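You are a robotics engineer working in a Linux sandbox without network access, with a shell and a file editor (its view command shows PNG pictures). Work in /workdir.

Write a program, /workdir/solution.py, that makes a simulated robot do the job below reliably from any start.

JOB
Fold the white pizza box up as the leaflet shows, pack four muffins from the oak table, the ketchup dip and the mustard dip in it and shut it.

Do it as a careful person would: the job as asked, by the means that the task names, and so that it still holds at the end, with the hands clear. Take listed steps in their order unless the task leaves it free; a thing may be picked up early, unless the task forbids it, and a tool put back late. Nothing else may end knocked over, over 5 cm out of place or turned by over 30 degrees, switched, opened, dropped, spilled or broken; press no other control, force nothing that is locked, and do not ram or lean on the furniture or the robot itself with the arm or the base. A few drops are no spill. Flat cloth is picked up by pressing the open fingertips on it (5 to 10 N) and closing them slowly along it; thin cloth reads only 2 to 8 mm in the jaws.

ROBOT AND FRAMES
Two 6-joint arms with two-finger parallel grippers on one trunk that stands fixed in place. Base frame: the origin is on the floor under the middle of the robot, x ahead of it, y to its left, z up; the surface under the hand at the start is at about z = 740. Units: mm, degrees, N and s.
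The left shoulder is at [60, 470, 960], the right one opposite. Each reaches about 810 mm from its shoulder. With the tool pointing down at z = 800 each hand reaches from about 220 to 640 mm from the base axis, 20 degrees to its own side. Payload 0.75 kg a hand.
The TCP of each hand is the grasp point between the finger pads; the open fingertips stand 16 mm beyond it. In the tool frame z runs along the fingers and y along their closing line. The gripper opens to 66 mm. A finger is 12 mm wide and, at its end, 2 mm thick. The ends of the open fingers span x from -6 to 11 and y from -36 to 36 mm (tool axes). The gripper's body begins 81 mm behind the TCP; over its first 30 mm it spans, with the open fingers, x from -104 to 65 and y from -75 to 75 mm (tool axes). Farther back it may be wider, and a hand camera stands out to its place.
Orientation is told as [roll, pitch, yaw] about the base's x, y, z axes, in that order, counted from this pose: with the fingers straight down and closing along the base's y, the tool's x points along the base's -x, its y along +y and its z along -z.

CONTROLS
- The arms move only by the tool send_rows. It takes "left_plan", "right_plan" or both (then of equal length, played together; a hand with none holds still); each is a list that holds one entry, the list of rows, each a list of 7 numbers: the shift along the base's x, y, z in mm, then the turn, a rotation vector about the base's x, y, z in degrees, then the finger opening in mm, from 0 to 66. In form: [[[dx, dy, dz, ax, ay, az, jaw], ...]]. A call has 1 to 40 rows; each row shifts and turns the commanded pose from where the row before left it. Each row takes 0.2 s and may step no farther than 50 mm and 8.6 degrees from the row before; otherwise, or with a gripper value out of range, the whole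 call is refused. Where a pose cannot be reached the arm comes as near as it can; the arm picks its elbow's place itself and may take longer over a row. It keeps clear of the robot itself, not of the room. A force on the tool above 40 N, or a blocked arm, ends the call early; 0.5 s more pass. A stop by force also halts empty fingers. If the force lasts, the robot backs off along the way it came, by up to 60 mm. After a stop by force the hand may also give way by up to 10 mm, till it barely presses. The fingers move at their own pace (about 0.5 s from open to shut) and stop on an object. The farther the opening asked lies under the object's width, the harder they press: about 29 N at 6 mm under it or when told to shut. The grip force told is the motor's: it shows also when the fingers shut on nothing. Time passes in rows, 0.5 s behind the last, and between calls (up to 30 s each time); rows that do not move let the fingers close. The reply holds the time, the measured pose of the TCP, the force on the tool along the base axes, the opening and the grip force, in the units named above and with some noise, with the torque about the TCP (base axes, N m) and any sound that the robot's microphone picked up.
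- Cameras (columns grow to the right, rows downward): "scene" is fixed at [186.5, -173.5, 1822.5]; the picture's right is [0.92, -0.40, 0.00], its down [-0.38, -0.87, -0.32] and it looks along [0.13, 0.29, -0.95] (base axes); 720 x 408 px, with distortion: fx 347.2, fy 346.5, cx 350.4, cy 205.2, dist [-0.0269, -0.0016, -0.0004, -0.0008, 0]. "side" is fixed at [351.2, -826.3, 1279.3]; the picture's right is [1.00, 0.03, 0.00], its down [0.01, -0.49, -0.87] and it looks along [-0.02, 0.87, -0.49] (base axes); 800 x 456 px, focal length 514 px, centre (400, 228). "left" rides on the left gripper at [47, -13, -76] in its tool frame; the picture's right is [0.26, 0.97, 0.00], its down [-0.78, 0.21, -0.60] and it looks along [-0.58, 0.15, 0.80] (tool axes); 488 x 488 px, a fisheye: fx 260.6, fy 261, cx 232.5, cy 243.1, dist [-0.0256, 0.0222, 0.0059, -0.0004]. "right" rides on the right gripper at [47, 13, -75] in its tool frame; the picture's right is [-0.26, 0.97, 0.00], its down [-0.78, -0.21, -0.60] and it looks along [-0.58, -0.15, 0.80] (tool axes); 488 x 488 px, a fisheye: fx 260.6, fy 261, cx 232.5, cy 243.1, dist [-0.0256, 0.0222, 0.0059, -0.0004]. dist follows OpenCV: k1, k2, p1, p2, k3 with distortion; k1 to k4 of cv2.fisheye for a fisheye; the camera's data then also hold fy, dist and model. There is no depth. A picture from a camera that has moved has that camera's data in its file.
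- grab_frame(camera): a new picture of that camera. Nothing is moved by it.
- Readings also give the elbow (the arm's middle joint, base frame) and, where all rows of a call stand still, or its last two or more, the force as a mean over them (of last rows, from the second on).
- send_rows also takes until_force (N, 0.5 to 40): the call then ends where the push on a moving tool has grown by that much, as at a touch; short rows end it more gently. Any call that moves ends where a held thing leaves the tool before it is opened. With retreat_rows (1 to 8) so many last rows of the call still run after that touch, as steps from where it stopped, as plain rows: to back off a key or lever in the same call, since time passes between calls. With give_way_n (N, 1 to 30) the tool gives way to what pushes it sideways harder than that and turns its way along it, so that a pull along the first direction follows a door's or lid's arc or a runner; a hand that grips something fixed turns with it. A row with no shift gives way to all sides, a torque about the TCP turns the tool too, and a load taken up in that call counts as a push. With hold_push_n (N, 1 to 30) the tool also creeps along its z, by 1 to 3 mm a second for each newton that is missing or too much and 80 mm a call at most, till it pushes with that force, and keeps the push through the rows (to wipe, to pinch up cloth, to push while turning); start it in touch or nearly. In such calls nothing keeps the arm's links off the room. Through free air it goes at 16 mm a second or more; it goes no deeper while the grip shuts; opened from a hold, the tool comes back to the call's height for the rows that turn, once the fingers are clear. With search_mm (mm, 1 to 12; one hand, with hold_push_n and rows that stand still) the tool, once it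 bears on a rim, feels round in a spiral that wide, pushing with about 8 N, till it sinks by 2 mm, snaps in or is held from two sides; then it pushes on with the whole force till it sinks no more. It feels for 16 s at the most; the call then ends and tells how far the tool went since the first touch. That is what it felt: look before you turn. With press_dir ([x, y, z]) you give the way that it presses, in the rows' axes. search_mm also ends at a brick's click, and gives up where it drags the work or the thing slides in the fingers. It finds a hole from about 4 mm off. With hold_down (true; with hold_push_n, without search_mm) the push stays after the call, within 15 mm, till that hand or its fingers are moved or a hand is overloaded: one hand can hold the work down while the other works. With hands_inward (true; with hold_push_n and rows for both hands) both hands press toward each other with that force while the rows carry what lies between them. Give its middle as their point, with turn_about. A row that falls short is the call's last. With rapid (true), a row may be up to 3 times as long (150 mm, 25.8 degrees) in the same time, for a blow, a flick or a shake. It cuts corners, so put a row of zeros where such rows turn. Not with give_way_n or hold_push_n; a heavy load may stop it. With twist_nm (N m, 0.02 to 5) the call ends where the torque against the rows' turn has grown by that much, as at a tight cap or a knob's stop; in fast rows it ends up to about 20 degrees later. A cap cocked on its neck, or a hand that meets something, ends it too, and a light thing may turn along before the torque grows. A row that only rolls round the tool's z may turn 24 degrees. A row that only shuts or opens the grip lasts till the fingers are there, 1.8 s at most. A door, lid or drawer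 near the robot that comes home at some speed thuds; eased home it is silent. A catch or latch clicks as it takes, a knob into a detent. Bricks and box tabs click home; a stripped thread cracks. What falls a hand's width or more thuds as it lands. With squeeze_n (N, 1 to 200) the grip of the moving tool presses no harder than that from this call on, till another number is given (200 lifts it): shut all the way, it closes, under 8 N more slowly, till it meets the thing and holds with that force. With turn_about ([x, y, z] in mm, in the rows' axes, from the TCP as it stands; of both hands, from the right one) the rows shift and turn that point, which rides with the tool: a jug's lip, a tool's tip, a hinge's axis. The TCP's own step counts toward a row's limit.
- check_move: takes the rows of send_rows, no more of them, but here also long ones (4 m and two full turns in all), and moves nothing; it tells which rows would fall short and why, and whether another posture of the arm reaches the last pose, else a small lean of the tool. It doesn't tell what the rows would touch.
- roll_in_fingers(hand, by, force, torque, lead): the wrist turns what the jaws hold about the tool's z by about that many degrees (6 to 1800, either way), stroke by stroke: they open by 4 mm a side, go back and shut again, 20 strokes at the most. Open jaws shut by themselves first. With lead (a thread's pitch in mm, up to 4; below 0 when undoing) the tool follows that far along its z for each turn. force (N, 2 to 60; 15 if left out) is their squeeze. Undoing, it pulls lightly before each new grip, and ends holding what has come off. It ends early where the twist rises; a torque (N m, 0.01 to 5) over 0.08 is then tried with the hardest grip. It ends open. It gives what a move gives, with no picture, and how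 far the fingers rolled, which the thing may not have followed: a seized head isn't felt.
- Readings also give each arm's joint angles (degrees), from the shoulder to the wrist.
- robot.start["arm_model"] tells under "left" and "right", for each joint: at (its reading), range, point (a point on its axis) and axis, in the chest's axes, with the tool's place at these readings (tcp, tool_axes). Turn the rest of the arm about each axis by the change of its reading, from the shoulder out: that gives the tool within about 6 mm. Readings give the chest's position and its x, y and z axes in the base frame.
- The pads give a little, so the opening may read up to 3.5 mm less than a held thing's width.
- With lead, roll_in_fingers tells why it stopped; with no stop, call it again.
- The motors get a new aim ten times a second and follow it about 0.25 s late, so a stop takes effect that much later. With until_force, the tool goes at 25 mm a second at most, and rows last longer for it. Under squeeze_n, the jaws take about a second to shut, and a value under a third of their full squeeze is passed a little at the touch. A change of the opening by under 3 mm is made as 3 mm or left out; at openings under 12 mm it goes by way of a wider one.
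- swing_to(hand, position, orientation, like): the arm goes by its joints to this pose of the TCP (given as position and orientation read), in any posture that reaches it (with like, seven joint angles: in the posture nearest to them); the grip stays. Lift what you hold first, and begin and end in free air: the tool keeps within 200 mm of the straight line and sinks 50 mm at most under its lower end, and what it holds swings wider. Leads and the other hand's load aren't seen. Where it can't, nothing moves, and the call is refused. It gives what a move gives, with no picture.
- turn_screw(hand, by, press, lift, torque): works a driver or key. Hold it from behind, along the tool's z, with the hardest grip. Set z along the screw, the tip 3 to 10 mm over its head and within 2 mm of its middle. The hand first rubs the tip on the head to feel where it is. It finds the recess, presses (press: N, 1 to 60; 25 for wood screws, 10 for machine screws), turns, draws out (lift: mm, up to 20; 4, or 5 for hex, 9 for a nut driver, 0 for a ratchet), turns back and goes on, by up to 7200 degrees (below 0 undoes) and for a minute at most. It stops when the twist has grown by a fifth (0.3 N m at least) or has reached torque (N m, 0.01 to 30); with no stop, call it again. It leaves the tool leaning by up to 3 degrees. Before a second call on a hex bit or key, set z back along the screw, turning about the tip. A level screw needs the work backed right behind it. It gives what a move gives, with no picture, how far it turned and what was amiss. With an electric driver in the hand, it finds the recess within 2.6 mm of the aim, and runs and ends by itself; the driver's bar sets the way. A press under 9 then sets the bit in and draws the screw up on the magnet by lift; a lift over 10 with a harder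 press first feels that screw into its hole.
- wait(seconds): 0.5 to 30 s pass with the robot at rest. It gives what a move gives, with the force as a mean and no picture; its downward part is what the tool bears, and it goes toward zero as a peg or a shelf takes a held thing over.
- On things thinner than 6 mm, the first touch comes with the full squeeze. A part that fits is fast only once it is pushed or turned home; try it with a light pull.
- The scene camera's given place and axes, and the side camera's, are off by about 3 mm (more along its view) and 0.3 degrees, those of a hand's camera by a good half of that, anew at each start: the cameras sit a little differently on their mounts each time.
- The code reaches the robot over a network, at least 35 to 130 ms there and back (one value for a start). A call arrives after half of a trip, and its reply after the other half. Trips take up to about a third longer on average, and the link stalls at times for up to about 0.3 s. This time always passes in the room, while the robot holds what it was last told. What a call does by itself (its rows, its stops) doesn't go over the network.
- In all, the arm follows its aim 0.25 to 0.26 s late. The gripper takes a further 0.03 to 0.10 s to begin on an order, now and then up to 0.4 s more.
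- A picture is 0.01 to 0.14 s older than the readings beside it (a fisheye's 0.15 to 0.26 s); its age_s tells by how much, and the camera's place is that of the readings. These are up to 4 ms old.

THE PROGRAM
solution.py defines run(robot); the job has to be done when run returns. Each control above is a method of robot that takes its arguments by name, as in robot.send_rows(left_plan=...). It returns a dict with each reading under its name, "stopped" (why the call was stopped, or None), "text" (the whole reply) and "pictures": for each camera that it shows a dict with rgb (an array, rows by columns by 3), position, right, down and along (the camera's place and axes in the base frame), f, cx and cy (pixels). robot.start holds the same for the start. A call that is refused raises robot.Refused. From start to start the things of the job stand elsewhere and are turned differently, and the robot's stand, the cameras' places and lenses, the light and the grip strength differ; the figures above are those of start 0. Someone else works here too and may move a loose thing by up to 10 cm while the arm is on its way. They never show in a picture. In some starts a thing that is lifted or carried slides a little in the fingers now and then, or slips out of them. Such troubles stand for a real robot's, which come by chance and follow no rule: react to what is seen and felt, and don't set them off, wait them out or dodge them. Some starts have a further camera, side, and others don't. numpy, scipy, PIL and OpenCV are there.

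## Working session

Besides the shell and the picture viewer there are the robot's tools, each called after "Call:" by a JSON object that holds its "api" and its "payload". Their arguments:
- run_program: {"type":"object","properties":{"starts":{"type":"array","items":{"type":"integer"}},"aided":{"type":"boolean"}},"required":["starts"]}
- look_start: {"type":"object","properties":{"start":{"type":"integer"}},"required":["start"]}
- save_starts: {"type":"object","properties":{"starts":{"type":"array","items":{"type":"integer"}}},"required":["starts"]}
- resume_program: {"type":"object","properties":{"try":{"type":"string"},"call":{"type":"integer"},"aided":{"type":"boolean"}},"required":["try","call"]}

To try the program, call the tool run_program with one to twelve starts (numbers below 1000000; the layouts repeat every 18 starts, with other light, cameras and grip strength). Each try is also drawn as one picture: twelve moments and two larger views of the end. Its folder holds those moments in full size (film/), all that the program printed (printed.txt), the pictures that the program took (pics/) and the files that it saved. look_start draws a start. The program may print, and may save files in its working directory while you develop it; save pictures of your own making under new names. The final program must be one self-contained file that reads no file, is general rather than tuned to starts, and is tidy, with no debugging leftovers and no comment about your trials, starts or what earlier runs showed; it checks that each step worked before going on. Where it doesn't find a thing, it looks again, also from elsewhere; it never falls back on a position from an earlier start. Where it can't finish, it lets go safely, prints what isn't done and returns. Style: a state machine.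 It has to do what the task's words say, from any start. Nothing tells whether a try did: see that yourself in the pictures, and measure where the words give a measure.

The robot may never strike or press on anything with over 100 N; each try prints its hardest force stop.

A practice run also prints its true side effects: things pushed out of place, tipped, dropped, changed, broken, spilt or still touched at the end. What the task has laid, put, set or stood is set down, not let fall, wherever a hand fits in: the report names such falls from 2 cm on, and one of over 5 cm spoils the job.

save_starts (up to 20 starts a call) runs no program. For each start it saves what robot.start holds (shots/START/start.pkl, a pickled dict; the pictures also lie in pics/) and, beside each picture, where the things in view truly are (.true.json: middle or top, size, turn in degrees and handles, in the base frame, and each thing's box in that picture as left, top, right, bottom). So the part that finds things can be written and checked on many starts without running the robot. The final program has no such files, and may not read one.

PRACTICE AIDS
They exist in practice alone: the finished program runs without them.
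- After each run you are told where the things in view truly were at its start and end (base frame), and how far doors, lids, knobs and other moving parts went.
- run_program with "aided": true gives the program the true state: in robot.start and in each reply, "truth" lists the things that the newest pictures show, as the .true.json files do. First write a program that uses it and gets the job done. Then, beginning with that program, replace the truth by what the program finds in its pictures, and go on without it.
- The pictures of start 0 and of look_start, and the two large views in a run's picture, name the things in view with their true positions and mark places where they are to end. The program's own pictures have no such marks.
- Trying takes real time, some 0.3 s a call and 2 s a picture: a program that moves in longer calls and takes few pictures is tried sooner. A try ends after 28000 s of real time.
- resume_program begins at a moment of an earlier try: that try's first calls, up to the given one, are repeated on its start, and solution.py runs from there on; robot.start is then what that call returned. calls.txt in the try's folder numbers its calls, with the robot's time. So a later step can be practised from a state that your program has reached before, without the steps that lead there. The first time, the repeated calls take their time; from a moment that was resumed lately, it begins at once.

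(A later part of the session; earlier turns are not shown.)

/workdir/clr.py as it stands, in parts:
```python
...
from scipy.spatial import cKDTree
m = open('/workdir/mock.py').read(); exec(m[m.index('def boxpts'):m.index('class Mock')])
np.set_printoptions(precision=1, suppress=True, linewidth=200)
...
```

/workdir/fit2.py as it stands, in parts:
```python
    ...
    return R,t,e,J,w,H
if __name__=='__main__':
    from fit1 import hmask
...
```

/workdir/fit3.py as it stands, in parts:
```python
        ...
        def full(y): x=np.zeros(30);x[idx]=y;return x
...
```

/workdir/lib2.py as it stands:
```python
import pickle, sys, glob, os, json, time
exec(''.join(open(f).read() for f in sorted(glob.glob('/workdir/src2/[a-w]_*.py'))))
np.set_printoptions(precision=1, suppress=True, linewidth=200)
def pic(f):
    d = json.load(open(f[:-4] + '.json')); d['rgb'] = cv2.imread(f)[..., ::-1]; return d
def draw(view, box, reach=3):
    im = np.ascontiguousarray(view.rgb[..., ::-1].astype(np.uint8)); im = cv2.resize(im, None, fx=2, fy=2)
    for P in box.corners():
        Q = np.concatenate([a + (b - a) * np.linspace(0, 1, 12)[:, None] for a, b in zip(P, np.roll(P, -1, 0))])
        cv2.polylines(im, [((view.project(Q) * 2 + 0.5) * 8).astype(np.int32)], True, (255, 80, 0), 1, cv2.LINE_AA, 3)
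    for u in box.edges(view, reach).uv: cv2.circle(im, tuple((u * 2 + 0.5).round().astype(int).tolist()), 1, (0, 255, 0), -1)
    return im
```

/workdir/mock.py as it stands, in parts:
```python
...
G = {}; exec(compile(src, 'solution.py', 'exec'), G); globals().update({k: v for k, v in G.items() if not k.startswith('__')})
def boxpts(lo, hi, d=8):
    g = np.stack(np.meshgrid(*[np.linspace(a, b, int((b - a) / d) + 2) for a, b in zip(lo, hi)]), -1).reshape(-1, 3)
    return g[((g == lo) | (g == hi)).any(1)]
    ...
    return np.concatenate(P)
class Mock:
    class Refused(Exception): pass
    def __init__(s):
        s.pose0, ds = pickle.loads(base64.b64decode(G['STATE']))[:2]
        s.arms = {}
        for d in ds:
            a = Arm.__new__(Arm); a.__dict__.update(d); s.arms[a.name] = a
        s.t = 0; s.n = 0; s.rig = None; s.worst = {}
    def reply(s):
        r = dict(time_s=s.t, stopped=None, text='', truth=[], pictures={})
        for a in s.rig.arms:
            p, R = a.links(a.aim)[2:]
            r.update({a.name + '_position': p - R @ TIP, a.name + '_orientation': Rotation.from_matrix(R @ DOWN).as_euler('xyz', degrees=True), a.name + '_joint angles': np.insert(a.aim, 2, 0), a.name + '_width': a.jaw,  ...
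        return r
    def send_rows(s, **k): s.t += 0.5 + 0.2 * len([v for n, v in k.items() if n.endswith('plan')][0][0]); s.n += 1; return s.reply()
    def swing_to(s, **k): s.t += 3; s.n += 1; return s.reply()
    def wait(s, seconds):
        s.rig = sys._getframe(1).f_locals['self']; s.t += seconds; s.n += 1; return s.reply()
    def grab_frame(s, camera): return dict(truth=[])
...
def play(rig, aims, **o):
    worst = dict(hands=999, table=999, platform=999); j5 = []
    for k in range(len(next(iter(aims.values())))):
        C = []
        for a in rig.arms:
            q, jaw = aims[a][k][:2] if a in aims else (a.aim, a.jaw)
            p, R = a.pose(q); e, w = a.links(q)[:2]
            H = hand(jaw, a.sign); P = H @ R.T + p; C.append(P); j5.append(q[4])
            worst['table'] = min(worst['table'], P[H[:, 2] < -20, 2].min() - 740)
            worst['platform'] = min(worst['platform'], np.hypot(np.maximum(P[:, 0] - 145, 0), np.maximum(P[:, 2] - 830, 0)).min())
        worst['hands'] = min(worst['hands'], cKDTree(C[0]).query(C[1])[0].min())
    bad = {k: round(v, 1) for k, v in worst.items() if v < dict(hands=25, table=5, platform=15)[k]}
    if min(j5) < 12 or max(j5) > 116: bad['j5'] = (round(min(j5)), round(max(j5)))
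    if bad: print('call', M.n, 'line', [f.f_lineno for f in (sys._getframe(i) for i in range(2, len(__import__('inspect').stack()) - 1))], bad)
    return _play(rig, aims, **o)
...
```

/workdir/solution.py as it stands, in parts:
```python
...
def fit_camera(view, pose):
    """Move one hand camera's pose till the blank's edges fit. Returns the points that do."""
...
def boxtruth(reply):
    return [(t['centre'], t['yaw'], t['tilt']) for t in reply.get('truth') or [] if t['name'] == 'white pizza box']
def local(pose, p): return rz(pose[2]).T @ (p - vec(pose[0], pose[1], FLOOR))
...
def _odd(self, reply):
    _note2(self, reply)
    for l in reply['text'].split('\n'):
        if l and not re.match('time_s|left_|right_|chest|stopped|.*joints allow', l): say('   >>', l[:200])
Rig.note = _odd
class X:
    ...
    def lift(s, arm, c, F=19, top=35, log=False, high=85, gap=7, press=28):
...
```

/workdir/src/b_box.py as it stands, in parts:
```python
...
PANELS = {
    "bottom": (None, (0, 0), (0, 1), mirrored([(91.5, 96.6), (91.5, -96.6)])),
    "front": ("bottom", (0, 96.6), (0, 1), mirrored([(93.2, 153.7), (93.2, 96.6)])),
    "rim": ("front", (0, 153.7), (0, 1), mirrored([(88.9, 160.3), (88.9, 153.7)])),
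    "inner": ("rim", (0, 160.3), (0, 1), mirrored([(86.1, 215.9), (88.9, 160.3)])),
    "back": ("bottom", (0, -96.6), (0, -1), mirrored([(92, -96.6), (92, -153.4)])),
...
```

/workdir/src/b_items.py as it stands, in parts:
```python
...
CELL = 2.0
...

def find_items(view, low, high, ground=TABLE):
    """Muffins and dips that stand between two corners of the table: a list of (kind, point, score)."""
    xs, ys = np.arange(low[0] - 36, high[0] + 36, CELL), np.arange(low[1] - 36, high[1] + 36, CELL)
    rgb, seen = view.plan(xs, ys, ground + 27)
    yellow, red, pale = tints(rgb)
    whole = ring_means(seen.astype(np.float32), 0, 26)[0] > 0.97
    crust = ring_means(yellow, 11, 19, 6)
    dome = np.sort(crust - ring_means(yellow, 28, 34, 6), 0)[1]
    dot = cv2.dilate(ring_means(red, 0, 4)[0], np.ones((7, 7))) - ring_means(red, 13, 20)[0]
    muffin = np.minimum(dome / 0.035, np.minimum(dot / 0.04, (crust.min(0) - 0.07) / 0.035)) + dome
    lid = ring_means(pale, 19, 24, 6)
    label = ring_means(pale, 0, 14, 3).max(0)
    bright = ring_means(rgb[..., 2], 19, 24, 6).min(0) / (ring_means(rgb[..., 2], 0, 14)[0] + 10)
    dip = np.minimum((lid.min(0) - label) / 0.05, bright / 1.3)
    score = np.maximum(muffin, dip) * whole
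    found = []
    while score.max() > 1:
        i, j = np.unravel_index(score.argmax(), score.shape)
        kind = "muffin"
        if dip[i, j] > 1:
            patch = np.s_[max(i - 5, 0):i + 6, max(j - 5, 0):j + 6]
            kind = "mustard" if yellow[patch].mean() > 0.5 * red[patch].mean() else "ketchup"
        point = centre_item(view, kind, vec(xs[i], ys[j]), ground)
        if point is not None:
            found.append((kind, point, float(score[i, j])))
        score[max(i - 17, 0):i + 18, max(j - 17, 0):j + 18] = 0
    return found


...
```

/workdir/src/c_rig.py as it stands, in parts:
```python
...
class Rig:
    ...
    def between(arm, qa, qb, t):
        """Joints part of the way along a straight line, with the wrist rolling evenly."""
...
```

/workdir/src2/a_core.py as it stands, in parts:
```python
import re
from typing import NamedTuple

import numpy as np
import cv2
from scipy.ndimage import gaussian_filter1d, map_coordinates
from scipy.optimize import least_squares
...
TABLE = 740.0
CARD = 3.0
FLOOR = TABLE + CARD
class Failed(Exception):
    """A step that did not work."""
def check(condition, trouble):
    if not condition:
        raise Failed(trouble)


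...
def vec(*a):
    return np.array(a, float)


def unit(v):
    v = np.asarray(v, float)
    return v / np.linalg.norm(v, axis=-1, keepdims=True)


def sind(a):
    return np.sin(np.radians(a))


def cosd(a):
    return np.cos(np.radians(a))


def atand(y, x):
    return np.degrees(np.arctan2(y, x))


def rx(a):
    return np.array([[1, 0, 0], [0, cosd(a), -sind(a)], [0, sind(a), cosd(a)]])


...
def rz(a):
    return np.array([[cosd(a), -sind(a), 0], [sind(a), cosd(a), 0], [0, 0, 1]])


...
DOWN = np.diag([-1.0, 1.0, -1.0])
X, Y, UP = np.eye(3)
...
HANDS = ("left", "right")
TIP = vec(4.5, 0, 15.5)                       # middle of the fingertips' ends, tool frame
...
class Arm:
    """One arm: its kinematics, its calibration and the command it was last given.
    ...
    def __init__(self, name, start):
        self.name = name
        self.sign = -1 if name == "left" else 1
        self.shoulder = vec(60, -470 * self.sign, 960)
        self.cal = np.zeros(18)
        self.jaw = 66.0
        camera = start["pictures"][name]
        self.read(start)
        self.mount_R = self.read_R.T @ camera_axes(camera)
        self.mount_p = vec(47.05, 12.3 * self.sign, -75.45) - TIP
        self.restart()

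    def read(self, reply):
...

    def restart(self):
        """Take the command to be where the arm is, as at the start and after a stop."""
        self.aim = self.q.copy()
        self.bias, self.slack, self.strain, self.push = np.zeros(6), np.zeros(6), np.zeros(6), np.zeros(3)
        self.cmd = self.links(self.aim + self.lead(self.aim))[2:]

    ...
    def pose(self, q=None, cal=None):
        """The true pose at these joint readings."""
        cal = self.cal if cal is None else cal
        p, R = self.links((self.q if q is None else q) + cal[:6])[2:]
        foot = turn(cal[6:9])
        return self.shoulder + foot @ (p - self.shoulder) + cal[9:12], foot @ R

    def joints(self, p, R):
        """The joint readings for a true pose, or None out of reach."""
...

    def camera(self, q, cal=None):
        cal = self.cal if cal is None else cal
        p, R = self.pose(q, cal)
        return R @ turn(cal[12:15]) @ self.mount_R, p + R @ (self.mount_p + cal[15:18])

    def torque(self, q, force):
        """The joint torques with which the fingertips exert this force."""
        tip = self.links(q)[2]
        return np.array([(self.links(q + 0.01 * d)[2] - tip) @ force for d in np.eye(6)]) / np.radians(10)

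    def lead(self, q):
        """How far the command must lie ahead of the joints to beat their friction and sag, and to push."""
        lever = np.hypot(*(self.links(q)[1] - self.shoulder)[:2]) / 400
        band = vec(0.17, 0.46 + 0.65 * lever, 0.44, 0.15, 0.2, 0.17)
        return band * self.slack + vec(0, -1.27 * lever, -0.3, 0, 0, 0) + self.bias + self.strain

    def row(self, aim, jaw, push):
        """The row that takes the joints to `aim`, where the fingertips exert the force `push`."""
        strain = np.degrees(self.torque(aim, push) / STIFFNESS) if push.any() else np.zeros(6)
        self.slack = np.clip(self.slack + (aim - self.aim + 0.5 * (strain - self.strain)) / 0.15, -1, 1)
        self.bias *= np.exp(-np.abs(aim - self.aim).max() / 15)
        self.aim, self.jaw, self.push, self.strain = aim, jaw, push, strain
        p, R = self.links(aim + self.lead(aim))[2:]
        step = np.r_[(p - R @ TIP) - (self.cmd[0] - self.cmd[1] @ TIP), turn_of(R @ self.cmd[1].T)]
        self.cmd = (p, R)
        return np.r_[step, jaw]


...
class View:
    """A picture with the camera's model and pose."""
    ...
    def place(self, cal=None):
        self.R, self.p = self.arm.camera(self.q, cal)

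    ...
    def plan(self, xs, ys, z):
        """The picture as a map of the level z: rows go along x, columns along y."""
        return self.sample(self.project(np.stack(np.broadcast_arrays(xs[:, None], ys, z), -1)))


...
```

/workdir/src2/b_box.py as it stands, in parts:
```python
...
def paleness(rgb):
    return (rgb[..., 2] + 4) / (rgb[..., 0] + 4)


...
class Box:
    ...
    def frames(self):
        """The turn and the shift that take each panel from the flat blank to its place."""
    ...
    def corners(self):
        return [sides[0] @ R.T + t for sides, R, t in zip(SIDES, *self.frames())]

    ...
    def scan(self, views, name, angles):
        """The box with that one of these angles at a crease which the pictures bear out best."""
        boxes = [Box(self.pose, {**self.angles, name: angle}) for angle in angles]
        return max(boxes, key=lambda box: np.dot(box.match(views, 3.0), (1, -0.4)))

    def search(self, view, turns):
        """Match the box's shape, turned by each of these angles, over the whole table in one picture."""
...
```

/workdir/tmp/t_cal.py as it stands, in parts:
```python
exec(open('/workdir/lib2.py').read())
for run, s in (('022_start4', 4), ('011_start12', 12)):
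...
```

```bash
cd /workdir; grep -h "heard" runs/05[24]_start4/log.txt | cut -c1-200 | head -3
python3 - <<'P'
s=open('/workdir/src/b_items.py').read()
s=s.replace('''def find_items(view, low, high, ground=TABLE):
    """Muffins and dips that stand between two corners of the table: a list of (kind, point, score)."""''','''class Item(NamedTuple):
    kind: str
    point: np.ndarray


def find_items(view, low, high, ground=TABLE):
    """The muffins and dips that stand between two corners of the table, the plainest first."""''')
s=s.replace("found.append((kind, point, float(score[i, j])))","found.append(Item(kind, point))")
s+='''

# ---------------------------------------------------------------- the table

class Table:
    """Where the scene camera shows the oak top, bare or under the box and the items."""

    def __init__(self, view, box, items):
        self.corner = vec(100, -800)
        xs, ys = np.arange(self.corner[0], 900, CELL), np.arange(self.corner[1], 800, CELL)
        rgb, seen = view.plan(xs, ys, TABLE)
        ahead = seen & (np.abs(xs[:, None] - 430) < 130) & (np.abs(ys) < 450)
        oak = np.median(rgb[ahead & (paleness(rgb) < np.percentile(paleness(rgb)[ahead], 50))], 0)
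        top = seen & (np.linalg.norm(unit(rgb + 1) - unit(oak), axis=-1) < 0.09) & (rgb[..., 0] > 0.5 * oak[0])
        top = top.astype(np.uint8)
        for P in box.corners():
            outline = self.cell(P[:, :2])[:, ::-1].copy()
            cv2.fillPoly(top, [outline], 1)
            cv2.polylines(top, [outline], True, 1, int(16 / CELL))
        for item in items:
            cv2.circle(top, self.cell(item.point)[::-1].tolist(), int(45 / CELL), 1, -1)
        top = cv2.morphologyEx(top, cv2.MORPH_CLOSE, np.ones((5, 5), np.uint8))
        self.distance = cv2.distanceTransform(top, cv2.DIST_L2, 5) * CELL

    def cell(self, xy):
        return np.round((xy - self.corner) / CELL).astype(np.int32)

    def room(self, xy):
        """How far these points are from the table's edges and from whatever else stands on it."""
        return self.distance[tuple(self.cell(xy).T)]


def near_edge(views):
    """The x at which the table begins, from the hands' pictures."""
    xs, ys = np.arange(140, 340, 1.0), np.arange(-300, 350, 4.0)
    votes = np.zeros(len(xs) - 12)
    for view in views:
        rgb, seen = view.plan(xs, ys, TABLE)
        oak = (rgb[..., 0] - rgb[..., 2]) * (paleness(rgb) < 0.62)
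        edge = seen[12:] & seen[:-12] & (oak[12:] > 30) & (rgb[:-12, :, 0] < 0.6 * rgb[12:, :, 0])
        votes += (edge * (rgb[8:-4, :, 0] - rgb[4:-8, :, 0])).sum(1)
    return xs[6 + votes.argmax()]
'''
open('/workdir/src2/d_items.py','w').write(s)
P
cat > src2/e_rig.py <<'E'


# ------------------------------------------------------------------- motion

class Key(NamedTuple):
    """A pose of the fingertips, the jaws' opening there and the force that the fingertips exert."""
    p: np.ndarray
    R: np.ndarray
    jaw: float
    push: np.ndarray = np.zeros(3)

    def moved(self, shift):
        return self._replace(p=self.p + shift)

    def at(self, z):
        return self._replace(p=vec(*self.p[:2], z))

    def backed(self, way):
        return self.moved(-way * self.R[:, 2])

    def opened(self, jaw):
        return self._replace(jaw=jaw)

    def pushing(self, force):
        return self._replace(push=force + np.zeros(3))


def frame(pointing, closing):
    """The tool's axes with the fingers along `pointing` and the jaws' line near `closing`."""
    z = unit(pointing)
    x = unit(np.cross(closing, z))
    return np.stack([x, np.cross(z, x), z], 1)


def tool(pointing, closing, camera):
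    """The same, with the hand's camera on the side toward `camera`."""
    R = frame(pointing, closing)
    return R if R[:, 0] @ camera > 0 else R @ rz(180)


def leaning(heading, tilt):
    """The direction `tilt` degrees off straight down, toward `heading`."""
    return vec(sind(tilt) * cosd(heading), sind(tilt) * sind(heading), -cosd(tilt))


def steps(start, end, most):
    """Even steps that lead from `start` to `end`."""
    return np.linspace(start, end, int(abs(end - start) / most - 1e-6) + 2)[1:]


class Rig:
    """Both arms and the cameras, behind the robot's calls."""

    def __init__(self, robot):
        self.robot = robot
        self.arms = [Arm(name, robot.start) for name in HANDS]
        self.scene_pose = None
        self.clicks = 0

    def note(self, reply):
        for arm in self.arms:
            arm.read(reply)
        self.clicks += sum(line.count("click") for line in re.findall("heard.*", reply["text"]))
        return reply["stopped"]

    def look(self, arm=None):
        name = arm.name if arm else "scene"
        view = View(self.robot.grab_frame(camera=name)["pictures"][name], arm)
        if not arm and self.scene_pose:
            view.R, view.p = self.scene_pose
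        return view

    def wait(self, seconds):
        self.note(self.robot.wait(seconds=seconds))

    def swing(self, arm, key):
        """Go to a pose given outright, so that the command is known exactly from here on."""
        aim = arm.joints(key.p, key.R)
        check(aim is not None, f"the {arm.name} hand cannot reach {key.p.round()}")
        arm.restart(aim)
        p, R = arm.cmd
        try:
            why = self.note(self.robot.swing_to(
                hand=arm.name, position=(p - R @ TIP).tolist(), like=np.insert(aim, 2, 0).tolist(),
                orientation=Rotation.from_matrix(R @ DOWN).as_euler("xyz", degrees=True).tolist()))
        except self.robot.Refused as refusal:
            why = str(refusal)
        if why:
            arm.restart(arm.q)
            raise Failed(why)

    def move(self, paths, speed, **options):
        """Take the fingertips in straight lines through keys, {arm: [key, ...]}, at so many mm a second."""
        aims = {arm: [] for arm in paths}
        last = {arm: (arm.aim, arm.jaw, arm.push) for arm in paths}
        for keys in zip(*paths.values()):
            goals, count = {}, 1
            for arm, key in zip(paths, keys):
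                q, (q0, _, push) = arm.joints(key.p, key.R), last[arm]
                check(q is not None, f"the {arm.name} hand cannot reach {key.p.round()}")
                goals[arm] = (q, key.jaw, key.push)
                count = max(count, np.linalg.norm(key.p - arm.pose(q0)[0]) / (0.2 * speed),
                            np.abs(q - q0).max() / min(7.0, 2 + 0.04 * speed), np.linalg.norm(key.push - push) / 4)
            for arm in paths:
                (qa, ja, fa), (qb, jb, fb) = last[arm], goals[arm]
                aims[arm] += [(arm.between(qa, qb, t), ja + t * (jb - ja), fa + t * (fb - fa))
                              for t in np.linspace(0, 1, int(np.ceil(count)) + 1)[1:]]
            last = goals
        self.play(aims, **options)

    def play(self, aims, carrying=False, **options):
        """Send joint aims, {arm: [(joints, jaw, push), ...]}, as rows."""
        rows = {arm: [] for arm in aims}
        for step in zip(*aims.values()):
            shifts = [arm.row(*aim) for arm, aim in zip(aims, step)]
            parts = int(max(max(np.linalg.norm(s[:3]) / 48, np.linalg.norm(s[3:6]) / 8.3) for s in shifts)) + 1
            for arm, s in zip(aims, shifts):
                rows[arm] += [[*(s[:6] / parts).tolist(), float(np.clip(s[6], 0, 66))]] * parts
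        done, count = 0, len(next(iter(rows.values())))
        while done < count:
            plans = {arm.name + "_plan": [r[done:done + 40]] for arm, r in rows.items()}
            why = self.note(self.robot.send_rows(**plans, **options))
            if not why:
                done += 40
            elif "left the tool" in why and not carrying:
                done += int(re.search(r"row (\d+)", why).group(1))
            else:
                for arm in aims:
                    arm.restart(arm.q)
                raise Failed(why)
E
python3 - <<'P'
s=open('/workdir/src2/a_core.py').read()
s=s.replace('''    def restart(self):
        """Take the command to be where the arm is, as at the start and after a stop."""
        self.aim = self.q.copy()
        self.bias, self.slack, self.strain, self.push = np.zeros(6), np.zeros(6), np.zeros(6), np.zeros(3)
''','''    def restart(self, aim):
        """Take the command to be these joint angles, with no push."""
        self.aim = aim
        self.slack, self.strain, self.push = np.zeros(6), np.zeros(6), np.zeros(3)
''')
s=s.replace("        self.restart()\n","        self.restart(self.q)\n")
s=s.replace(" + self.bias + self.strain"," + self.strain")
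s=s.replace("        self.bias *= np.exp(-np.abs(aim - self.aim).max() / 15)\n","")
s=s.replace('''    def torque(self, q, force):''','''    def between(self, qa, qb, t):
        """Joints part of the way along a straight line, with the wrist rolling evenly."""
        q = qa + t * (qb - qa)
        (pa, Ra), (pb, Rb) = self.pose(qa), self.pose(qb)
        for _ in range(2):
            R = frame(Ra[:, 2] + t * (Rb[:, 2] - Ra[:, 2]), self.pose(q)[1][:, 1])
            straight = self.joints(pa + t * (pb - pa), R)
            if straight is None:
                break
            q = np.r_[straight[:5], q[5]]
        return q

    def torque(self, q, force):''')
open('/workdir/src2/a_core.py','w').write(s)
P
cat > src2/f_keys.py <<'E'


# ------------------------------------------ hand poses, in the box's frame

TOUCH = 1.0                                    # the pads touch this far ahead of the fingertips
WALL = 93.3                                    # the middle of the doubled front wall


def resting(arm, x, y, lean=27, jaw=50):
    """Both open fingertips on the flat card, the hand leaning back to its own side."""
    return Key(vec(x, y, 1.2 + 5.5 * sind(lean)), tool(leaning(90 * arm.sign, lean), X, -arm.sign * Y), jaw)


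def prodding(y, z, lean, push=(0, 0), jaw=0):
    """The right hand's fingertips in the box's middle plane, pointing toward the front wall."""
    return Key(vec(0, y, z), tool(leaning(90, lean), vec(0, cosd(lean), sind(lean)), -X), jaw, vec(0, *push))


def pegging(y, z, push=(0, 0)):
    """The left hand's open fingertips side by side, reaching in low over the front wall."""
    return Key(vec(0, y, z), tool(leaning(-90, 60), X, UP), 50, vec(0, *push))


def front_pad(y, z, tilt, jaw, inward=0.0, upward=0.0):
    """The left hand's jaws across the front wall's crease, with the outer fingertip at y and z."""
    out = Y * cosd(tilt) - UP * sind(tilt)
    return Key(vec(0, y, z + TOUCH) - out * jaw / 2, tool(leaning(-90, tilt), out, -X), jaw, vec(0, -inward, upward))


def inner_pad(y, z, tilt, jaw, inward=0.0, upward=0.0):
    """The same, with the inner fingertip there."""
    return front_pad(y + jaw * cosd(tilt), z - jaw * sind(tilt), tilt, jaw, inward, upward)


def on_wall(z, jaw=0, tilt=0):
    """The left hand's jaws about the front wall, with the box tipped forward by `tilt`."""
    R, pivot = rx(-tilt), vec(0, 98, -CARD)
    return Key(pivot + R @ (vec(0, WALL, z) - pivot), R @ tool(-UP, Y, -X), jaw)


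def under_lid(angle, radius):
    """The right hand's shut fingertips under the lid, at that angle and distance from the back crease."""
    return prodding(-96.6 - radius * cosd(angle), radius * sind(angle) - 1.5, 68)


def cupping(rise, force=0, jaw=66, lean=50, way=None):
    """One right fingertip behind the back wall and one `way` up the lid, which stands `rise` degrees open."""
    if way is None:
        way = min((jaw * cosd(lean) - 2 + 2.5 * sind(rise)) / cosd(rise), 60)
    p = vec(-96.6, 55.3) + rz(rise)[:2, :2] @ (way, 2.5) - vec(cosd(lean), sind(lean)) * jaw / 2
    return prodding(*p, lean, (force * sind(rise), -force * cosd(rise)), jaw)


class Side:
    """A side wall (s = 1: the far one) as a hand that leans toward its own side works it at this y."""
    DEPTH = 57.3

    def __init__(self, s, y, lean):
        self.point, self.out, self.along, self.lean = vec(91.5 * s, y, 0), s * X, s * Y, lean

    def pad(self, r, z, tilt, jaw, inward=0.0, upward=0.0):
        """The low corner of the outer finger's pad r out from the crease and z above the card."""
        out, up = self.out * cosd(tilt) - UP * sind(tilt), UP * cosd(tilt) + self.out * sind(tilt)
        R = tool(-up * cosd(self.lean) - self.along * sind(self.lean), out, self.along)
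        p = self.point + r * self.out + (z + TOUCH) * UP - out * jaw / 2 + up * 5.5 * sind(self.lean)
        return Key(p, R, jaw, upward * UP - inward * self.out)

    def lifting(self, angle, force):
        """That pad pressed against the wall's free edge, which it has raised to this angle."""
        c, s = cosd(angle), sind(angle)
        return self.pad(self.DEPTH * c, self.DEPTH * s - 3, 5, 50, force * c + 3 * s, min(angle - 3, 3) * c - force * s)

    def sweeping(self, angle, force):
        """That pad behind the wall, which it holds at this angle."""
        slope = max(angle, 80)
        r = self.DEPTH * cosd(angle) + 1.5 * sind(angle) - 11 * cosd(slope)
        z = self.DEPTH * sind(angle) - 1.5 * cosd(angle) - 11 * sind(slope) - 1.5
        jaw = np.interp(angle, (80, 100), (60, 30))
        return self.pad(r, max(z, -1.0), 10, jaw, force * sind(slope), force * cosd(slope))


def pinching(name, angles, point, pointing, camera, lean=(0, 0, 0)):
    """Shut jaws on a panel; the point and the two directions are given on the flat blank."""
    R, t = (part[list(PANELS).index(name)] for part in Box((0, 0, 0), angles).frames())
    down = R @ pointing + lean
    down -= (down @ R[:, 2]) * R[:, 2]
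    return Key(R @ vec(*point, -CARD / 2) + t - FLOOR * UP, tool(down, R[:, 2], R @ camera), 0)
E
```

```text
   >> heard: click, click
press 0  heard: click, click {'wall top': 80.4, 'inner wall': 98.8, 'front wall': 89.7, 'left back ear': 88.7, 'right back ear': 89.7, 'right front ear': 89.7, 'left front ear': 89.6} ([-2.0, 1.0, -1.
   >> heard: click, click
```

```bash
cd /workdir; cat > src2/g_job.py <<'E'


# ------------------------------------------------------------------ the job

class State(Enum):
    CALIBRATE = "find the blank"
    SURVEY = "find the muffins and the dips"
    CLEAR = "make room for the blank"
    ALIGN = "bring the blank within reach of both hands"
    FAR_SIDE = "fold up the far side"
    NEAR_SIDE = "fold up the near side"
    BACK_EARS = "fold in the back ears"
    FRONT_EARS = "fold in the front ears"
    FRONT = "fold up the front wall"
    ROLL = "roll the front wall over"
    TABS = "press the tabs into their slots"
    BACK = "fold up the back wall"
    WINGS = "fold in the lid's wings"
    FLAP = "fold in the lid's flap"
    PACK = "pack the muffins and the dips"
    SHUT = "shut the lid"
    RECOVER = "let go and find the box again"
    DONE = "done"


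ORDER = list(State)
WORK = ORDER[ORDER.index(State.FAR_SIDE):ORDER.index(State.RECOVER)]
GOODS = Counter(muffin=4, ketchup=1, mustard=1)
SQUEEZE = {"muffin": 4, "ketchup": 7, "mustard": 7}
# Places in the box, the left hand's first and the right hand's last, with the most lean that each has room for.
SLOTS = [((55, 36), 35), ((0, 36), 25), ((-55, -36), 5), ((-55, 36), 5), ((0, -36), 25), ((55, -36), 35)]
# Calibration views: place over the blank, then the hand's veer, lean and roll.
LOOKOUTS = [((0, 0, 110), 0, 10, 0), ((50, 30, 70), 30, 35, 40), ((-50, 0, 80), -25, 35, -40),
            ((-30, -30, 110), 10, 15, -85), ((20, 0, 80), -10, 40, 0), ((30, 20, 100), 0, 15, 85)]
TABLE_LOW, TABLE_HIGH = vec(170, -740), vec(820, 620)


class Job:
    """The state machine. Each state is a method that returns the next state, or raises Failed."""

    def __init__(self, robot):
        self.rig = Rig(robot)
        self.left, self.right = self.arms = self.rig.arms
        self.box = Box((400, 0, 0))
        self.stage = State.CALIBRATE
        self.table = self.edge = self.goal = None
        self.items, self.packed = [], {}
        self.failures = Counter()

    def run(self):
        state = State.CALIBRATE
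        while state is not State.DONE:
            if state in WORK:
                self.stage = state
            try:
                state = getattr(self, state.name.lower())()
            except Failed as trouble:
                self.failures[state] += 1
                if self.failures[state] > (8 if state in (State.CLEAR, State.PACK) else 4):
                    return self.give_up(state, trouble)
                state = State.RECOVER
        print("The box is folded, packed and shut.")

    def give_up(self, state, trouble):
        self.let_go()
        undone = WORK[WORK.index(self.stage):] if self.stage in WORK else WORK
        print(f"Could not {state.value}: {trouble}. Not done: {', '.join(step.value for step in undone)}.")

    # -- moving in the box's frame

    def world(self, key):
        return Key(self.box.place(key.p), self.box.axes @ key.R, key.jaw, self.box.axes @ key.push)

    def here(self, arm):
        p, R = arm.pose(arm.aim)
        return Key(self.box.local(p), self.box.axes.T @ R, arm.jaw)

    def go(self, arm, keys, speed, **options):
        self.go_both({arm: keys}, speed, **options)

    def go_both(self, paths, speed, **options):
        self.rig.move({arm: [self.world(key) for key in keys] for arm, keys in paths.items()}, speed, **options)

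    def approach(self, arm, key, clear=90):
        """Bring an empty hand to a pose in free air, by way of a safe height."""
        here = self.here(arm)
        self.go(arm, [here, here.at(max(here.p[2], clear)), key.at(max(key.p[2], clear)), key], 150)
        self.rig.swing(arm, self.world(key))

    def hold(self, arm, key, force=25):
        """From above, press the box down."""
        self.go(arm, [key.moved(6 * UP)], 150)
        self.go(arm, [key, key.pushing(-force * UP)], 20)

    def rise(self, arm, height=100):
        here = self.here(arm)
        self.go(arm, [here, here.at(max(here.p[2], height))], 120)

    def park(self):
        """Take both hands out of the scene camera's way."""
        for arm in self.arms:
            self.rig.swing(arm, Key(vec(300, -540 * arm.sign, 980), DOWN, arm.jaw))

    def let_go(self):
        """Set down what a hand carries, open the jaws and draw both hands back."""
        for arm in self.arms:
            with suppress(Failed):
                if arm.jaw == 0 and arm.width > 30:
                    self.go(arm, [self.here(arm).at(10)], 40, until_force=6)
            with suppress(Failed):
                here = self.here(arm)
                here = here.opened(min(max(arm.width + 8, 24), 66))
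                self.go(arm, [here, here, here], 50, squeeze_n=200)
                self.go(arm, [here.backed(90)], 80)
                self.rise(arm, 150)

    # -- looking

    def locate(self, *free, scan=()):
        """Bring the box's pose, and the angles named in `free`, up to date. With `scan`, try these for the first."""
        self.rig.wait(0.5)
        views = [self.rig.look(arm) for arm in self.arms if not arm.push.any()] + [self.rig.look()]
        box = self.box.fit(views)
        if len(scan):
            box = box.scan(views, free[0], scan)
        box = box.fit(views, free, (8, 4, 2))
        found, sought = box.match(views)
        check(found > 80 and found > 0.55 * sought, "the box is not as it should be")
        self.box = box
        return views

    def find_box(self, turns):
        """Search the whole table for the box, with the hands out of the way."""
        self.park()
        view = self.rig.look()
        box = self.box.search(view, turns)
        found, sought = box.match([view])
        check(found > 80 and found > 0.4 * sought, "the box is not to be seen")
        self.box = box
        return view

    def off_goal(self, tolerance):
        return (np.abs(self.box.pose - self.goal) > tolerance).any()

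    # -- getting ready

    def calibrate(self):
        """Find the flat blank, and learn from pictures of it where the hands and the cameras truly are."""
        scene = self.find_box(np.arange(-180, 180, 3.0))
        self.box.pose[2] = (self.box.pose[2] + 180) % 360 - 180
        views = []
        for arm in self.arms:
            for (x, y, z), veer, lean, roll in LOOKOUTS:
                p = self.box.place((x, (60 if arm is self.left else -110) - y * arm.sign, z))
                heading = arm.heading(p)
                axes = [frame(leaning(heading + veer * arm.sign, lean + more), rz(heading) @ Y) @ rz(roll * arm.sign)
                        for more in (0, 10, 20, 30)]
                axes = [R for R in axes if arm.reaches(p, R)]
                if axes:
                    self.rig.move({arm: [Key(p, axes[0], 66)] * 3}, 150)
                    views.append(self.rig.look(arm))
            self.rig.move({arm: [Key(vec(300, -540 * arm.sign, 980), DOWN, 66)]}, 200)
        moved = self.box.search(self.rig.look(), np.arange(-45, 45, 3.0)).pose - self.box.pose
        check(np.abs(moved).max() < 3, "the blank has been moved")
        check(all(sum(view.arm is arm for view in views) > 3 for arm in self.arms), "the blank is out of reach")
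        self.box = calibrate(self.arms, views, self.box)
        shares = [np.divide(*np.add(self.box.match([view], 1.5), 1)) for view in views]
        check(np.sort(shares)[1] > 0.7, "the hands' pictures of the blank do not agree")
        fit_camera(scene, self.box, (15, 9, 6), 0.3, 4)
        self.rig.scene_pose = scene.R, scene.p
        self.edge = near_edge(views)
        return State.SURVEY

    def survey(self):
        """List the items on the table, and choose the place to work at."""
        self.park()
        scene = self.rig.look()
        self.items = []
        self.add_items(scene)
        for x, y in ((380, 250), (520, 330), (250, 400), (380, 450)):
            wanted = GOODS - Counter(item.kind for item in [*self.items, *self.packed.values()])
            for arm in {self.left if kind == "muffin" else self.right for kind in wanted}:
                p = vec(x, -y * arm.sign, 990)
                self.rig.swing(arm, Key(p, frame(leaning(arm.heading(p), 5), rz(arm.heading(p)) @ Y), arm.jaw))
                self.add_items(self.rig.look(arm))
        wanted = GOODS - Counter(item.kind for item in [*self.items, *self.packed.values()])
        check(not wanted, f"not found: {', '.join(wanted.elements())}")
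        self.table = Table(scene, self.box, self.items)
        if self.goal is None:
            self.goal = vec(min(range(375, 412), key=self.awkwardness), 20, 0)
        return self.stage if self.stage in (State.PACK, State.SHUT) else State.CLEAR

    def add_items(self, view):
        """Add what this picture shows of the items still wanted, those nearest to the box first."""
        found = find_items(view, TABLE_LOW, TABLE_HIGH)
        for item in sorted(found, key=lambda item: np.hypot(*(item.point - self.box.pose[:2]))):
            have = sum(other.kind == item.kind for other in [*self.items, *self.packed.values()])
            inside = (np.abs(self.box.local(vec(*item.point, 0))[:2]) < 92).all()
            if have < GOODS[item.kind] and not inside and all(np.hypot(*(item.point - other.point)) > 35 for other in self.items):
                self.items.append(item)

    def awkwardness(self, x):
        """How ill it suits to work this far out: the near side must end clearly on or off the table, the far clear of things."""
        far = Box((x, 20, 0)).place(EDGE_POINT[EDGE_POINT[:, 0] > 100])[:, :2]
        return abs(x - 392) + 100 * (-17 < self.edge - (x - 149) < 15) + 4 * max(0, 25 - self.table.room(far).min())

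    def way(self, count):
        """The box's poses on its way to the place of work, turning about the blank's middle."""
        start, end = (Box(pose).place((0, -84, 0))[:2] for pose in (self.box.pose, self.goal))
        for t in np.linspace(0, 1, count):
            heading = self.box.pose[2] + t * (self.goal[2] - self.box.pose[2])
            yield vec(*(start + t * (end - start) + rz(heading)[:2, :2] @ (0, 84)), heading)

    def leeway(self, points):
        """By how much items at these points stay clear of the blank's way and of the hands at work on it."""
        gaps = []
        for pose, margin in [(pose, 32) for pose in self.way(8)] + [(self.goal, 55)]:
            hull = cv2.convexHull(np.concatenate(Box(pose).corners())[:, :2].astype(np.float32))
            gaps.append([-cv2.pointPolygonTest(hull, tuple(map(float, p)), True) - margin for p in points])
        return np.min(gaps, 0)

    def clear(self):
        """Set aside the items that are in the blank's way."""
        while crowding := [item for item in self.items if self.leeway([item.point])[0] < 0]:
            arm = self.hand_for(crowding[0])
            self.set_aside(arm, *self.pick(arm, crowding[0]))
            self.rise(arm, 120)
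        return State.ALIGN

    def align(self):
        """Slide the box to the place of work."""
        for _ in range(6):
            if self.stage in WORK[WORK.index(State.BACK):]:
                self.grip_wall()
                self.slide_to(self.goal)
                self.leave_wall()
                return self.stage
            keys = {self.left: resting(self.left, 0, 60, 20), self.right: resting(self.right, 0, -200, 20)}
            for arm, key in keys.items():
                self.approach(arm, key.at(90))
            self.locate()
            if not self.off_goal((4, 10, 2)):
                return self.stage if self.stage in WORK else State.FAR_SIDE
            self.go_both({arm: [key.moved(6 * UP)] for arm, key in keys.items()}, 100)
            self.go_both({arm: [key, key.pushing(-10 * UP)] for arm, key in keys.items()}, 20)
            way, paths = [Box(pose) for pose in self.way(6)], {}
            for arm, key in keys.items():
                pull = 4 * unit(way[-1].place(key.p) - way[0].place(key.p) + 1e-6) - 10 * UP
                paths[arm] = [Key(box.place(key.p), box.axes @ key.R, key.jaw, pull) for box in way]
            self.rig.move(paths, 50)
            self.box = Box(self.goal, self.box.angles)
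            self.go_both({arm: [key, key.at(90)] for arm, key in keys.items()}, 60)
        raise Failed("the blank does not follow the hands")

    def recover(self):
        self.let_go()
        if self.stage is State.CALIBRATE and self.edge is None:
            return State.CALIBRATE
        self.find_box(np.arange(-45, 45, 3.0))
        if self.stage in (State.CALIBRATE, State.PACK) or self.off_goal((15, 20, 8)):
            return State.SURVEY
        return self.stage

    # -- folding

    def far_side(self):
        self.fold_side(1, self.left, Side(1, 40, 27), Side(1, 75, 30), resting(self.right, -45, 30))
        return State.NEAR_SIDE

    def near_side(self):
        self.fold_side(-1, self.right, Side(-1, 0, 20), Side(-1, -70, 15), resting(self.left, 35, 10))
        return State.BACK_EARS

    def fold_side(self, s, arm, lift, sweep, rest):
        """Start a side wall by the friction of a pad on its edge, then fold it far over so that it stays upright."""
        name, holder, depth = ("side", s), self.other(arm), Side.DEPTH
        self.approach(arm, lift.pad(depth + 4, 90, 5, 50))
        self.approach(holder, rest.at(95))
        self.locate(name, scan=np.arange(0, 100, 4) if self.failures[self.stage] else ())
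        self.hold(holder, rest)

        def against_holder(keys, speed):
            pushes = [rest.pushing(-0.45 * key.push * (1, 1, 0) - 28 * UP) for key in keys]
            self.go_both({arm: keys, holder: pushes}, speed)

        if self.box.angles[name] < 8:
            self.go(arm, [lift.pad(depth + 4, 4, 5, 50)], 150)
            self.go(arm, [lift.pad(depth + 4, -3, 5, 50), lift.pad(depth + 4, -3, 5, 50, 0, -4)], 15)
            against_holder([lift.pad(depth, -3, 5, 50, 3, -4), lift.pad(depth, -3, 5, 50, 17, -5)], 15)
            against_holder([lift.lifting(a, 17) for a in (1, 2, 4, 6, 8, 10, 12, 15, 18, 21, 25, 30, 35)], 30)
            check(arm.grip > 3, "the side slipped off the finger")
            against_holder([lift.pad(depth * cosd(35), depth * sind(35) - 8, 5, 50, 3),
                            lift.pad(depth + 8, depth * sind(35) - 12, 5, 50)], 40)
        start = max(10, self.box.angles[name] - 15)
        self.go(arm, [sweep.sweeping(start, 0).moved(10 * sweep.out)], 60)
        self.go(arm, [sweep.sweeping(a, 10) for a in (start, *steps(start, 145, 5))] + [sweep.sweeping(145, 7)], 50)
        self.rig.wait(20)
        self.go(arm, [sweep.sweeping(a, 0) for a in range(145, 90, -10)]
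                + [sweep.pad(22, 50, 10, 50), sweep.pad(30, 90, 10, 50)], 80)
        self.rise(holder)
        self.box.angles.update({name: 87, ("ear", s, 1): -12, ("ear", s, -1): -12})
        self.locate(name, scan=np.arange(0, 104, 4))
        check(self.box.angles[name] > 82.5, "the side does not stay upright")

    def back_ears(self):
        self.fold_ears(-1, self.right, resting(self.left, 0, 130), vec(0.1, 0.2, 0))
        return State.FRONT_EARS

    def front_ears(self):
        self.fold_ears(1, self.left, resting(self.right, 0, -175, jaw=60), vec(0.1, 0, 0))
        return State.FRONT

    def fold_ears(self, t, arm, rest, lean):
        holder = self.other(arm)
        self.approach(holder, rest.at(100))
        self.approach(arm, resting(arm, 0, 150 * t, 10).at(120))
        self.locate()
        self.hold(holder, rest)
        for s in (-1, 1):
            def grip(angle):
                angles = {("side", s): 90, ("ear", s, t): angle}
                return pinching(("ear", s, t), angles, (128 * s, 136.3 * t), -s * X, s * t * Y, lean * (s > 0))

            if self.box.angles["ear", s, t] < 80:
                self.bend(arm, ("ear", s, t), grip, 149, 89, 20)
        self.rise(holder)

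    def bend(self, arm, name, grip, most, rest, seconds, clear=90):
        """Pinch a panel, fold it past its place and hold it there till the crease has set."""
        start = self.box.angles[name]
        self.approach(arm, grip(start).opened(60).backed(65), clear)
        self.go(arm, [grip(start).opened(60)], 120)
        self.go(arm, [grip(start).opened(jaw) for jaw in (20, 6, 0, 0, 0)], 50)
        check(0.8 < arm.width < 4.5, "the fingers missed the card")
        self.go(arm, [grip(a) for a in (*steps(start, most, 10), most)], 80)
        self.rig.wait(seconds)
        check(0.8 < arm.width < 4.5, "the card slipped out of the fingers")
        self.go(arm, [grip(a) for a in steps(most, rest, 10)]
                + [grip(rest).opened(15), grip(rest).opened(30), grip(rest).opened(30).backed(65)], 80)
        self.box.angles[name] = rest

    def other(self, arm):
        return self.right if arm is self.left else self.left

    def pin(self, ready, *free, scan=()):
        """Bring the left hand to the pose `ready`, and pin the box's bottom with the right one, if it does not yet."""
        self.approach(self.left, ready)
        if not self.right.push.any():
            key = Key(vec(0, -65, 2), tool(leaning(90, 35), Y, -X), 0)
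            self.approach(self.right, key.at(100))
            self.locate(*free, scan=scan)
            self.hold(self.right, key)

    def front(self):
        """Start the front wall by friction on its free edge, then get behind it and push it upright."""
        arm, depth = self.left, 119.3
        self.pin(front_pad(223, 100, 5, 60), "front", scan=np.arange(0, 64, 2) if self.failures[self.stage] else ())
        if self.box.angles["front"] > 35:
            return State.ROLL
        self.go(arm, [front_pad(223, 4, 5, 60)], 100)
        self.go(arm, [front_pad(223, -3, 5, 60), front_pad(223, -3, 5, 60, 0, -4)], 15)
        self.go(arm, [front_pad(216, -3, 5, 60, 3, -4), front_pad(216, -3, 5, 60, 10, -5)], 15)
        self.go(arm, [front_pad(96.6 + depth * cosd(a), depth * sind(a) - 3, 5, 60, 10, min(2 * a - 3, 1) - 10 * sind(a))
                      for a in (0.5, 1, 2, 3, 5, 7, 9, 12, 15, 18)], 30)
        check(arm.grip > 1.5, "the front wall slipped off the finger")
        self.go(arm, [front_pad(y, z, tilt, 66, force) for y, z, tilt, force in (
            (205, 38, 20, 4), (195, 40, 35, 2), (180, 40, 40, 1), (160, 40, 40, 1),
            (140, 42, 35, 1), (120, 45, 25, 2), (105, 45, 12, 3), (98, 45, 5, 3))], 40)
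        self.go(arm, [front_pad(130, 45, 25, 66), front_pad(180, 55, 30, 66), inner_pad(200, 85, 30, 55)], 80)
        self.box.angles["front"] = 42
        return State.ROLL

    def roll(self):
        """Push the wall's upper part over the ears and down inside, and pinch it against the wall."""
        arm = self.left
        self.pin(inner_pad(200, 100, 30, 55))
        self.locate("front", scan=np.arange(0, 64, 2))
        check(self.box.angles["front"] > 30, "the front wall has not risen")
        self.go(arm, [inner_pad(200, 72, 28, 55)], 80)
        self.go(arm, [inner_pad(160, 80, 28, 55, 1), inner_pad(125, 92, 28, 55, 1), inner_pad(99, 98, 28, 55, 2)], 50)
        self.go(arm, [inner_pad(94 - 42 * sind(a) + 3 * cosd(a), 58 + 42 * cosd(a) + 2 * sind(a), 28, 55,
                                3 * cosd(a), -5 * sind(a)) for a in (15, 30, 45, 60, 72)], 40)
        self.go(arm, [inner_pad(y, z, tilt, jaw, 0, -force) for y, z, tilt, jaw, force in (
            (60, 66, 28, 46, 5), (60, 58, 25, 44, 5), (60, 48, 20, 42, 5),
            (61, 36, 12, 39, 5), (61, 20, 3, 38, 3), (61, 3, 0, 38, 1))], 15)
        self.go(arm, [inner_pad(y, 3, 0, jaw) for y, jaw in ((70, 28), (80, 16), (88.5, 6), (93, 0), (93, 0))], 10)
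        check(6.5 < arm.width < 11, "the front wall is not doubled")
        self.go(arm, [on_wall(4, 24)] * 2, 10)
        self.box.angles.update(front=90, rim=72, inner=108)
        return State.TABS

    def tabs(self):
        """Drag the inner wall down till its tabs stand in the slots, then press it home from above."""
        arm, clicks = self.left, self.rig.clicks
        self.pin(on_wall(90, 26))
        self.go(arm, [on_wall(14, 26)], 100)
        self.go(arm, [on_wall(14)] * 6, 10, squeeze_n=17)
        check(6.5 < arm.width < 12, "the front wall is not doubled")
        for z, force in ((14, 8), (12, 14), (10, 14), (8, 14), (6, 14), (6, 0)):
            self.go(arm, [on_wall(z).pushing(-force * UP)], 10)
        self.go(arm, [on_wall(6, 24)] * 2, 10, squeeze_n=200)
        top = Key(vec(0, 91, 58), tool(-UP, X, Y), 60)
        self.approach(arm, top.at(95))
        self.hold(arm, top, 18)
        self.rise(arm)
        check(self.rig.clicks >= 2, "the tabs have not clicked home")
        self.rise(self.right)
        self.box.angles.update({"rim": 90, "inner": 90, ("side", 1): 89, ("side", -1): 89})
        return State.BACK

    def grip_wall(self, *free, scan=()):
        """Take the box by its front wall with the left hand, if that does not hold it yet."""
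        if not self.left.push.any():
            self.approach(self.left, on_wall(90, 34))
            self.locate(*free, scan=scan)
            self.go(self.left, [on_wall(25, 34)], 100)
            self.go(self.left, [on_wall(25)] * 5 + [on_wall(25).pushing(-6 * UP)], 50)
        check(6.5 < self.left.width < 11, "the left hand has no hold of the front wall")

    def slide_to(self, pose):
        self.box = Box(pose, self.box.angles)
        self.go(self.left, [on_wall(25), on_wall(25), on_wall(25).pushing(-6 * UP)], 50)

    def leave_wall(self):
        self.go(self.left, [on_wall(25), on_wall(25, 30), on_wall(25, 30), on_wall(90, 30)], 100)

    def back(self):
        """Tip the box to get under the lid, then push the back wall upright and hold it there."""
        arm = self.right
        self.approach(arm, prodding(-420, 90, 68), 110)
        self.grip_wall("back", scan=np.arange(0, 50, 1.5) if self.failures[self.stage] else ())
        if self.box.angles["back"] < 24:
            self.go(self.left, [on_wall(25, 0, tilt) for tilt in range(0, 21, 2)], 30)
            self.go(arm, [prodding(-335, 95, 68)], 60)
            self.go(self.left, [on_wall(25, 0, tilt) for tilt in range(18, -1, -2)] + [on_wall(25).pushing(-6 * UP)], 30)
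            self.go(arm, [under_lid(a, r) for a, r in ((30, 260), (40, 260), (50, 260), (60, 256))], 80)
            self.go(arm, [prodding(-195, 205, 68), prodding(-170, 160, 66), prodding(-150, 115, 62)], 60)
            self.go(arm, [prodding(-128, 75, 58, (1, 0)), prodding(-112, 52, 55, (2, 0)), prodding(-99, 45, 50, (6, 0))], 40)
            self.rig.wait(20)
            self.go(arm, [prodding(*key) for key in (
                (-99, 45, 50), (-120, 42, 60), (-150, 45, 66), (-230, 70, 68), (-330, 110, 68), (-420, 130, 60))], 60)
        self.approach(arm, prodding(-420, 230, 50, jaw=60))
        self.box.angles.update(back=35, lid=-1)
        self.locate("back", scan=np.arange(0, 60, 1.5))
        check(self.box.angles["back"] > 24, "the back wall has not taken a fold")
        return State.WINGS

    def wings(self):
        for s in (1, -1):
            def grip(angle):
                angles = {**self.box.angles, ("wing", s): angle}
                return pinching(("wing", s), angles, (125.8 * s, -299.4), vec(-s * sind(25), cosd(25), 0), s * X)

            if self.box.angles["wing", s] < 80:
                self.approach(self.right, prodding(-420, 230, 50, jaw=60), 200)
                self.grip_wall("back")
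                self.slide_to((385, 20, -6 * s))
                self.locate("back")
                self.bend(self.right, ("wing", s), grip, 150, 88, 20, 200)
                self.box.angles["flap"] = -13
        return State.FLAP

    def flap(self):
        def grip(angle):
            back = np.interp(angle, (0, 90), (rest, 15)) if angle != 62 else rest
            return pinching("flap", {**self.box.angles, "back": back, "flap": angle}, (0, -362.8), Y, -X)

        self.approach(self.right, prodding(-420, 230, 50, jaw=60), 200)
        self.grip_wall("back")
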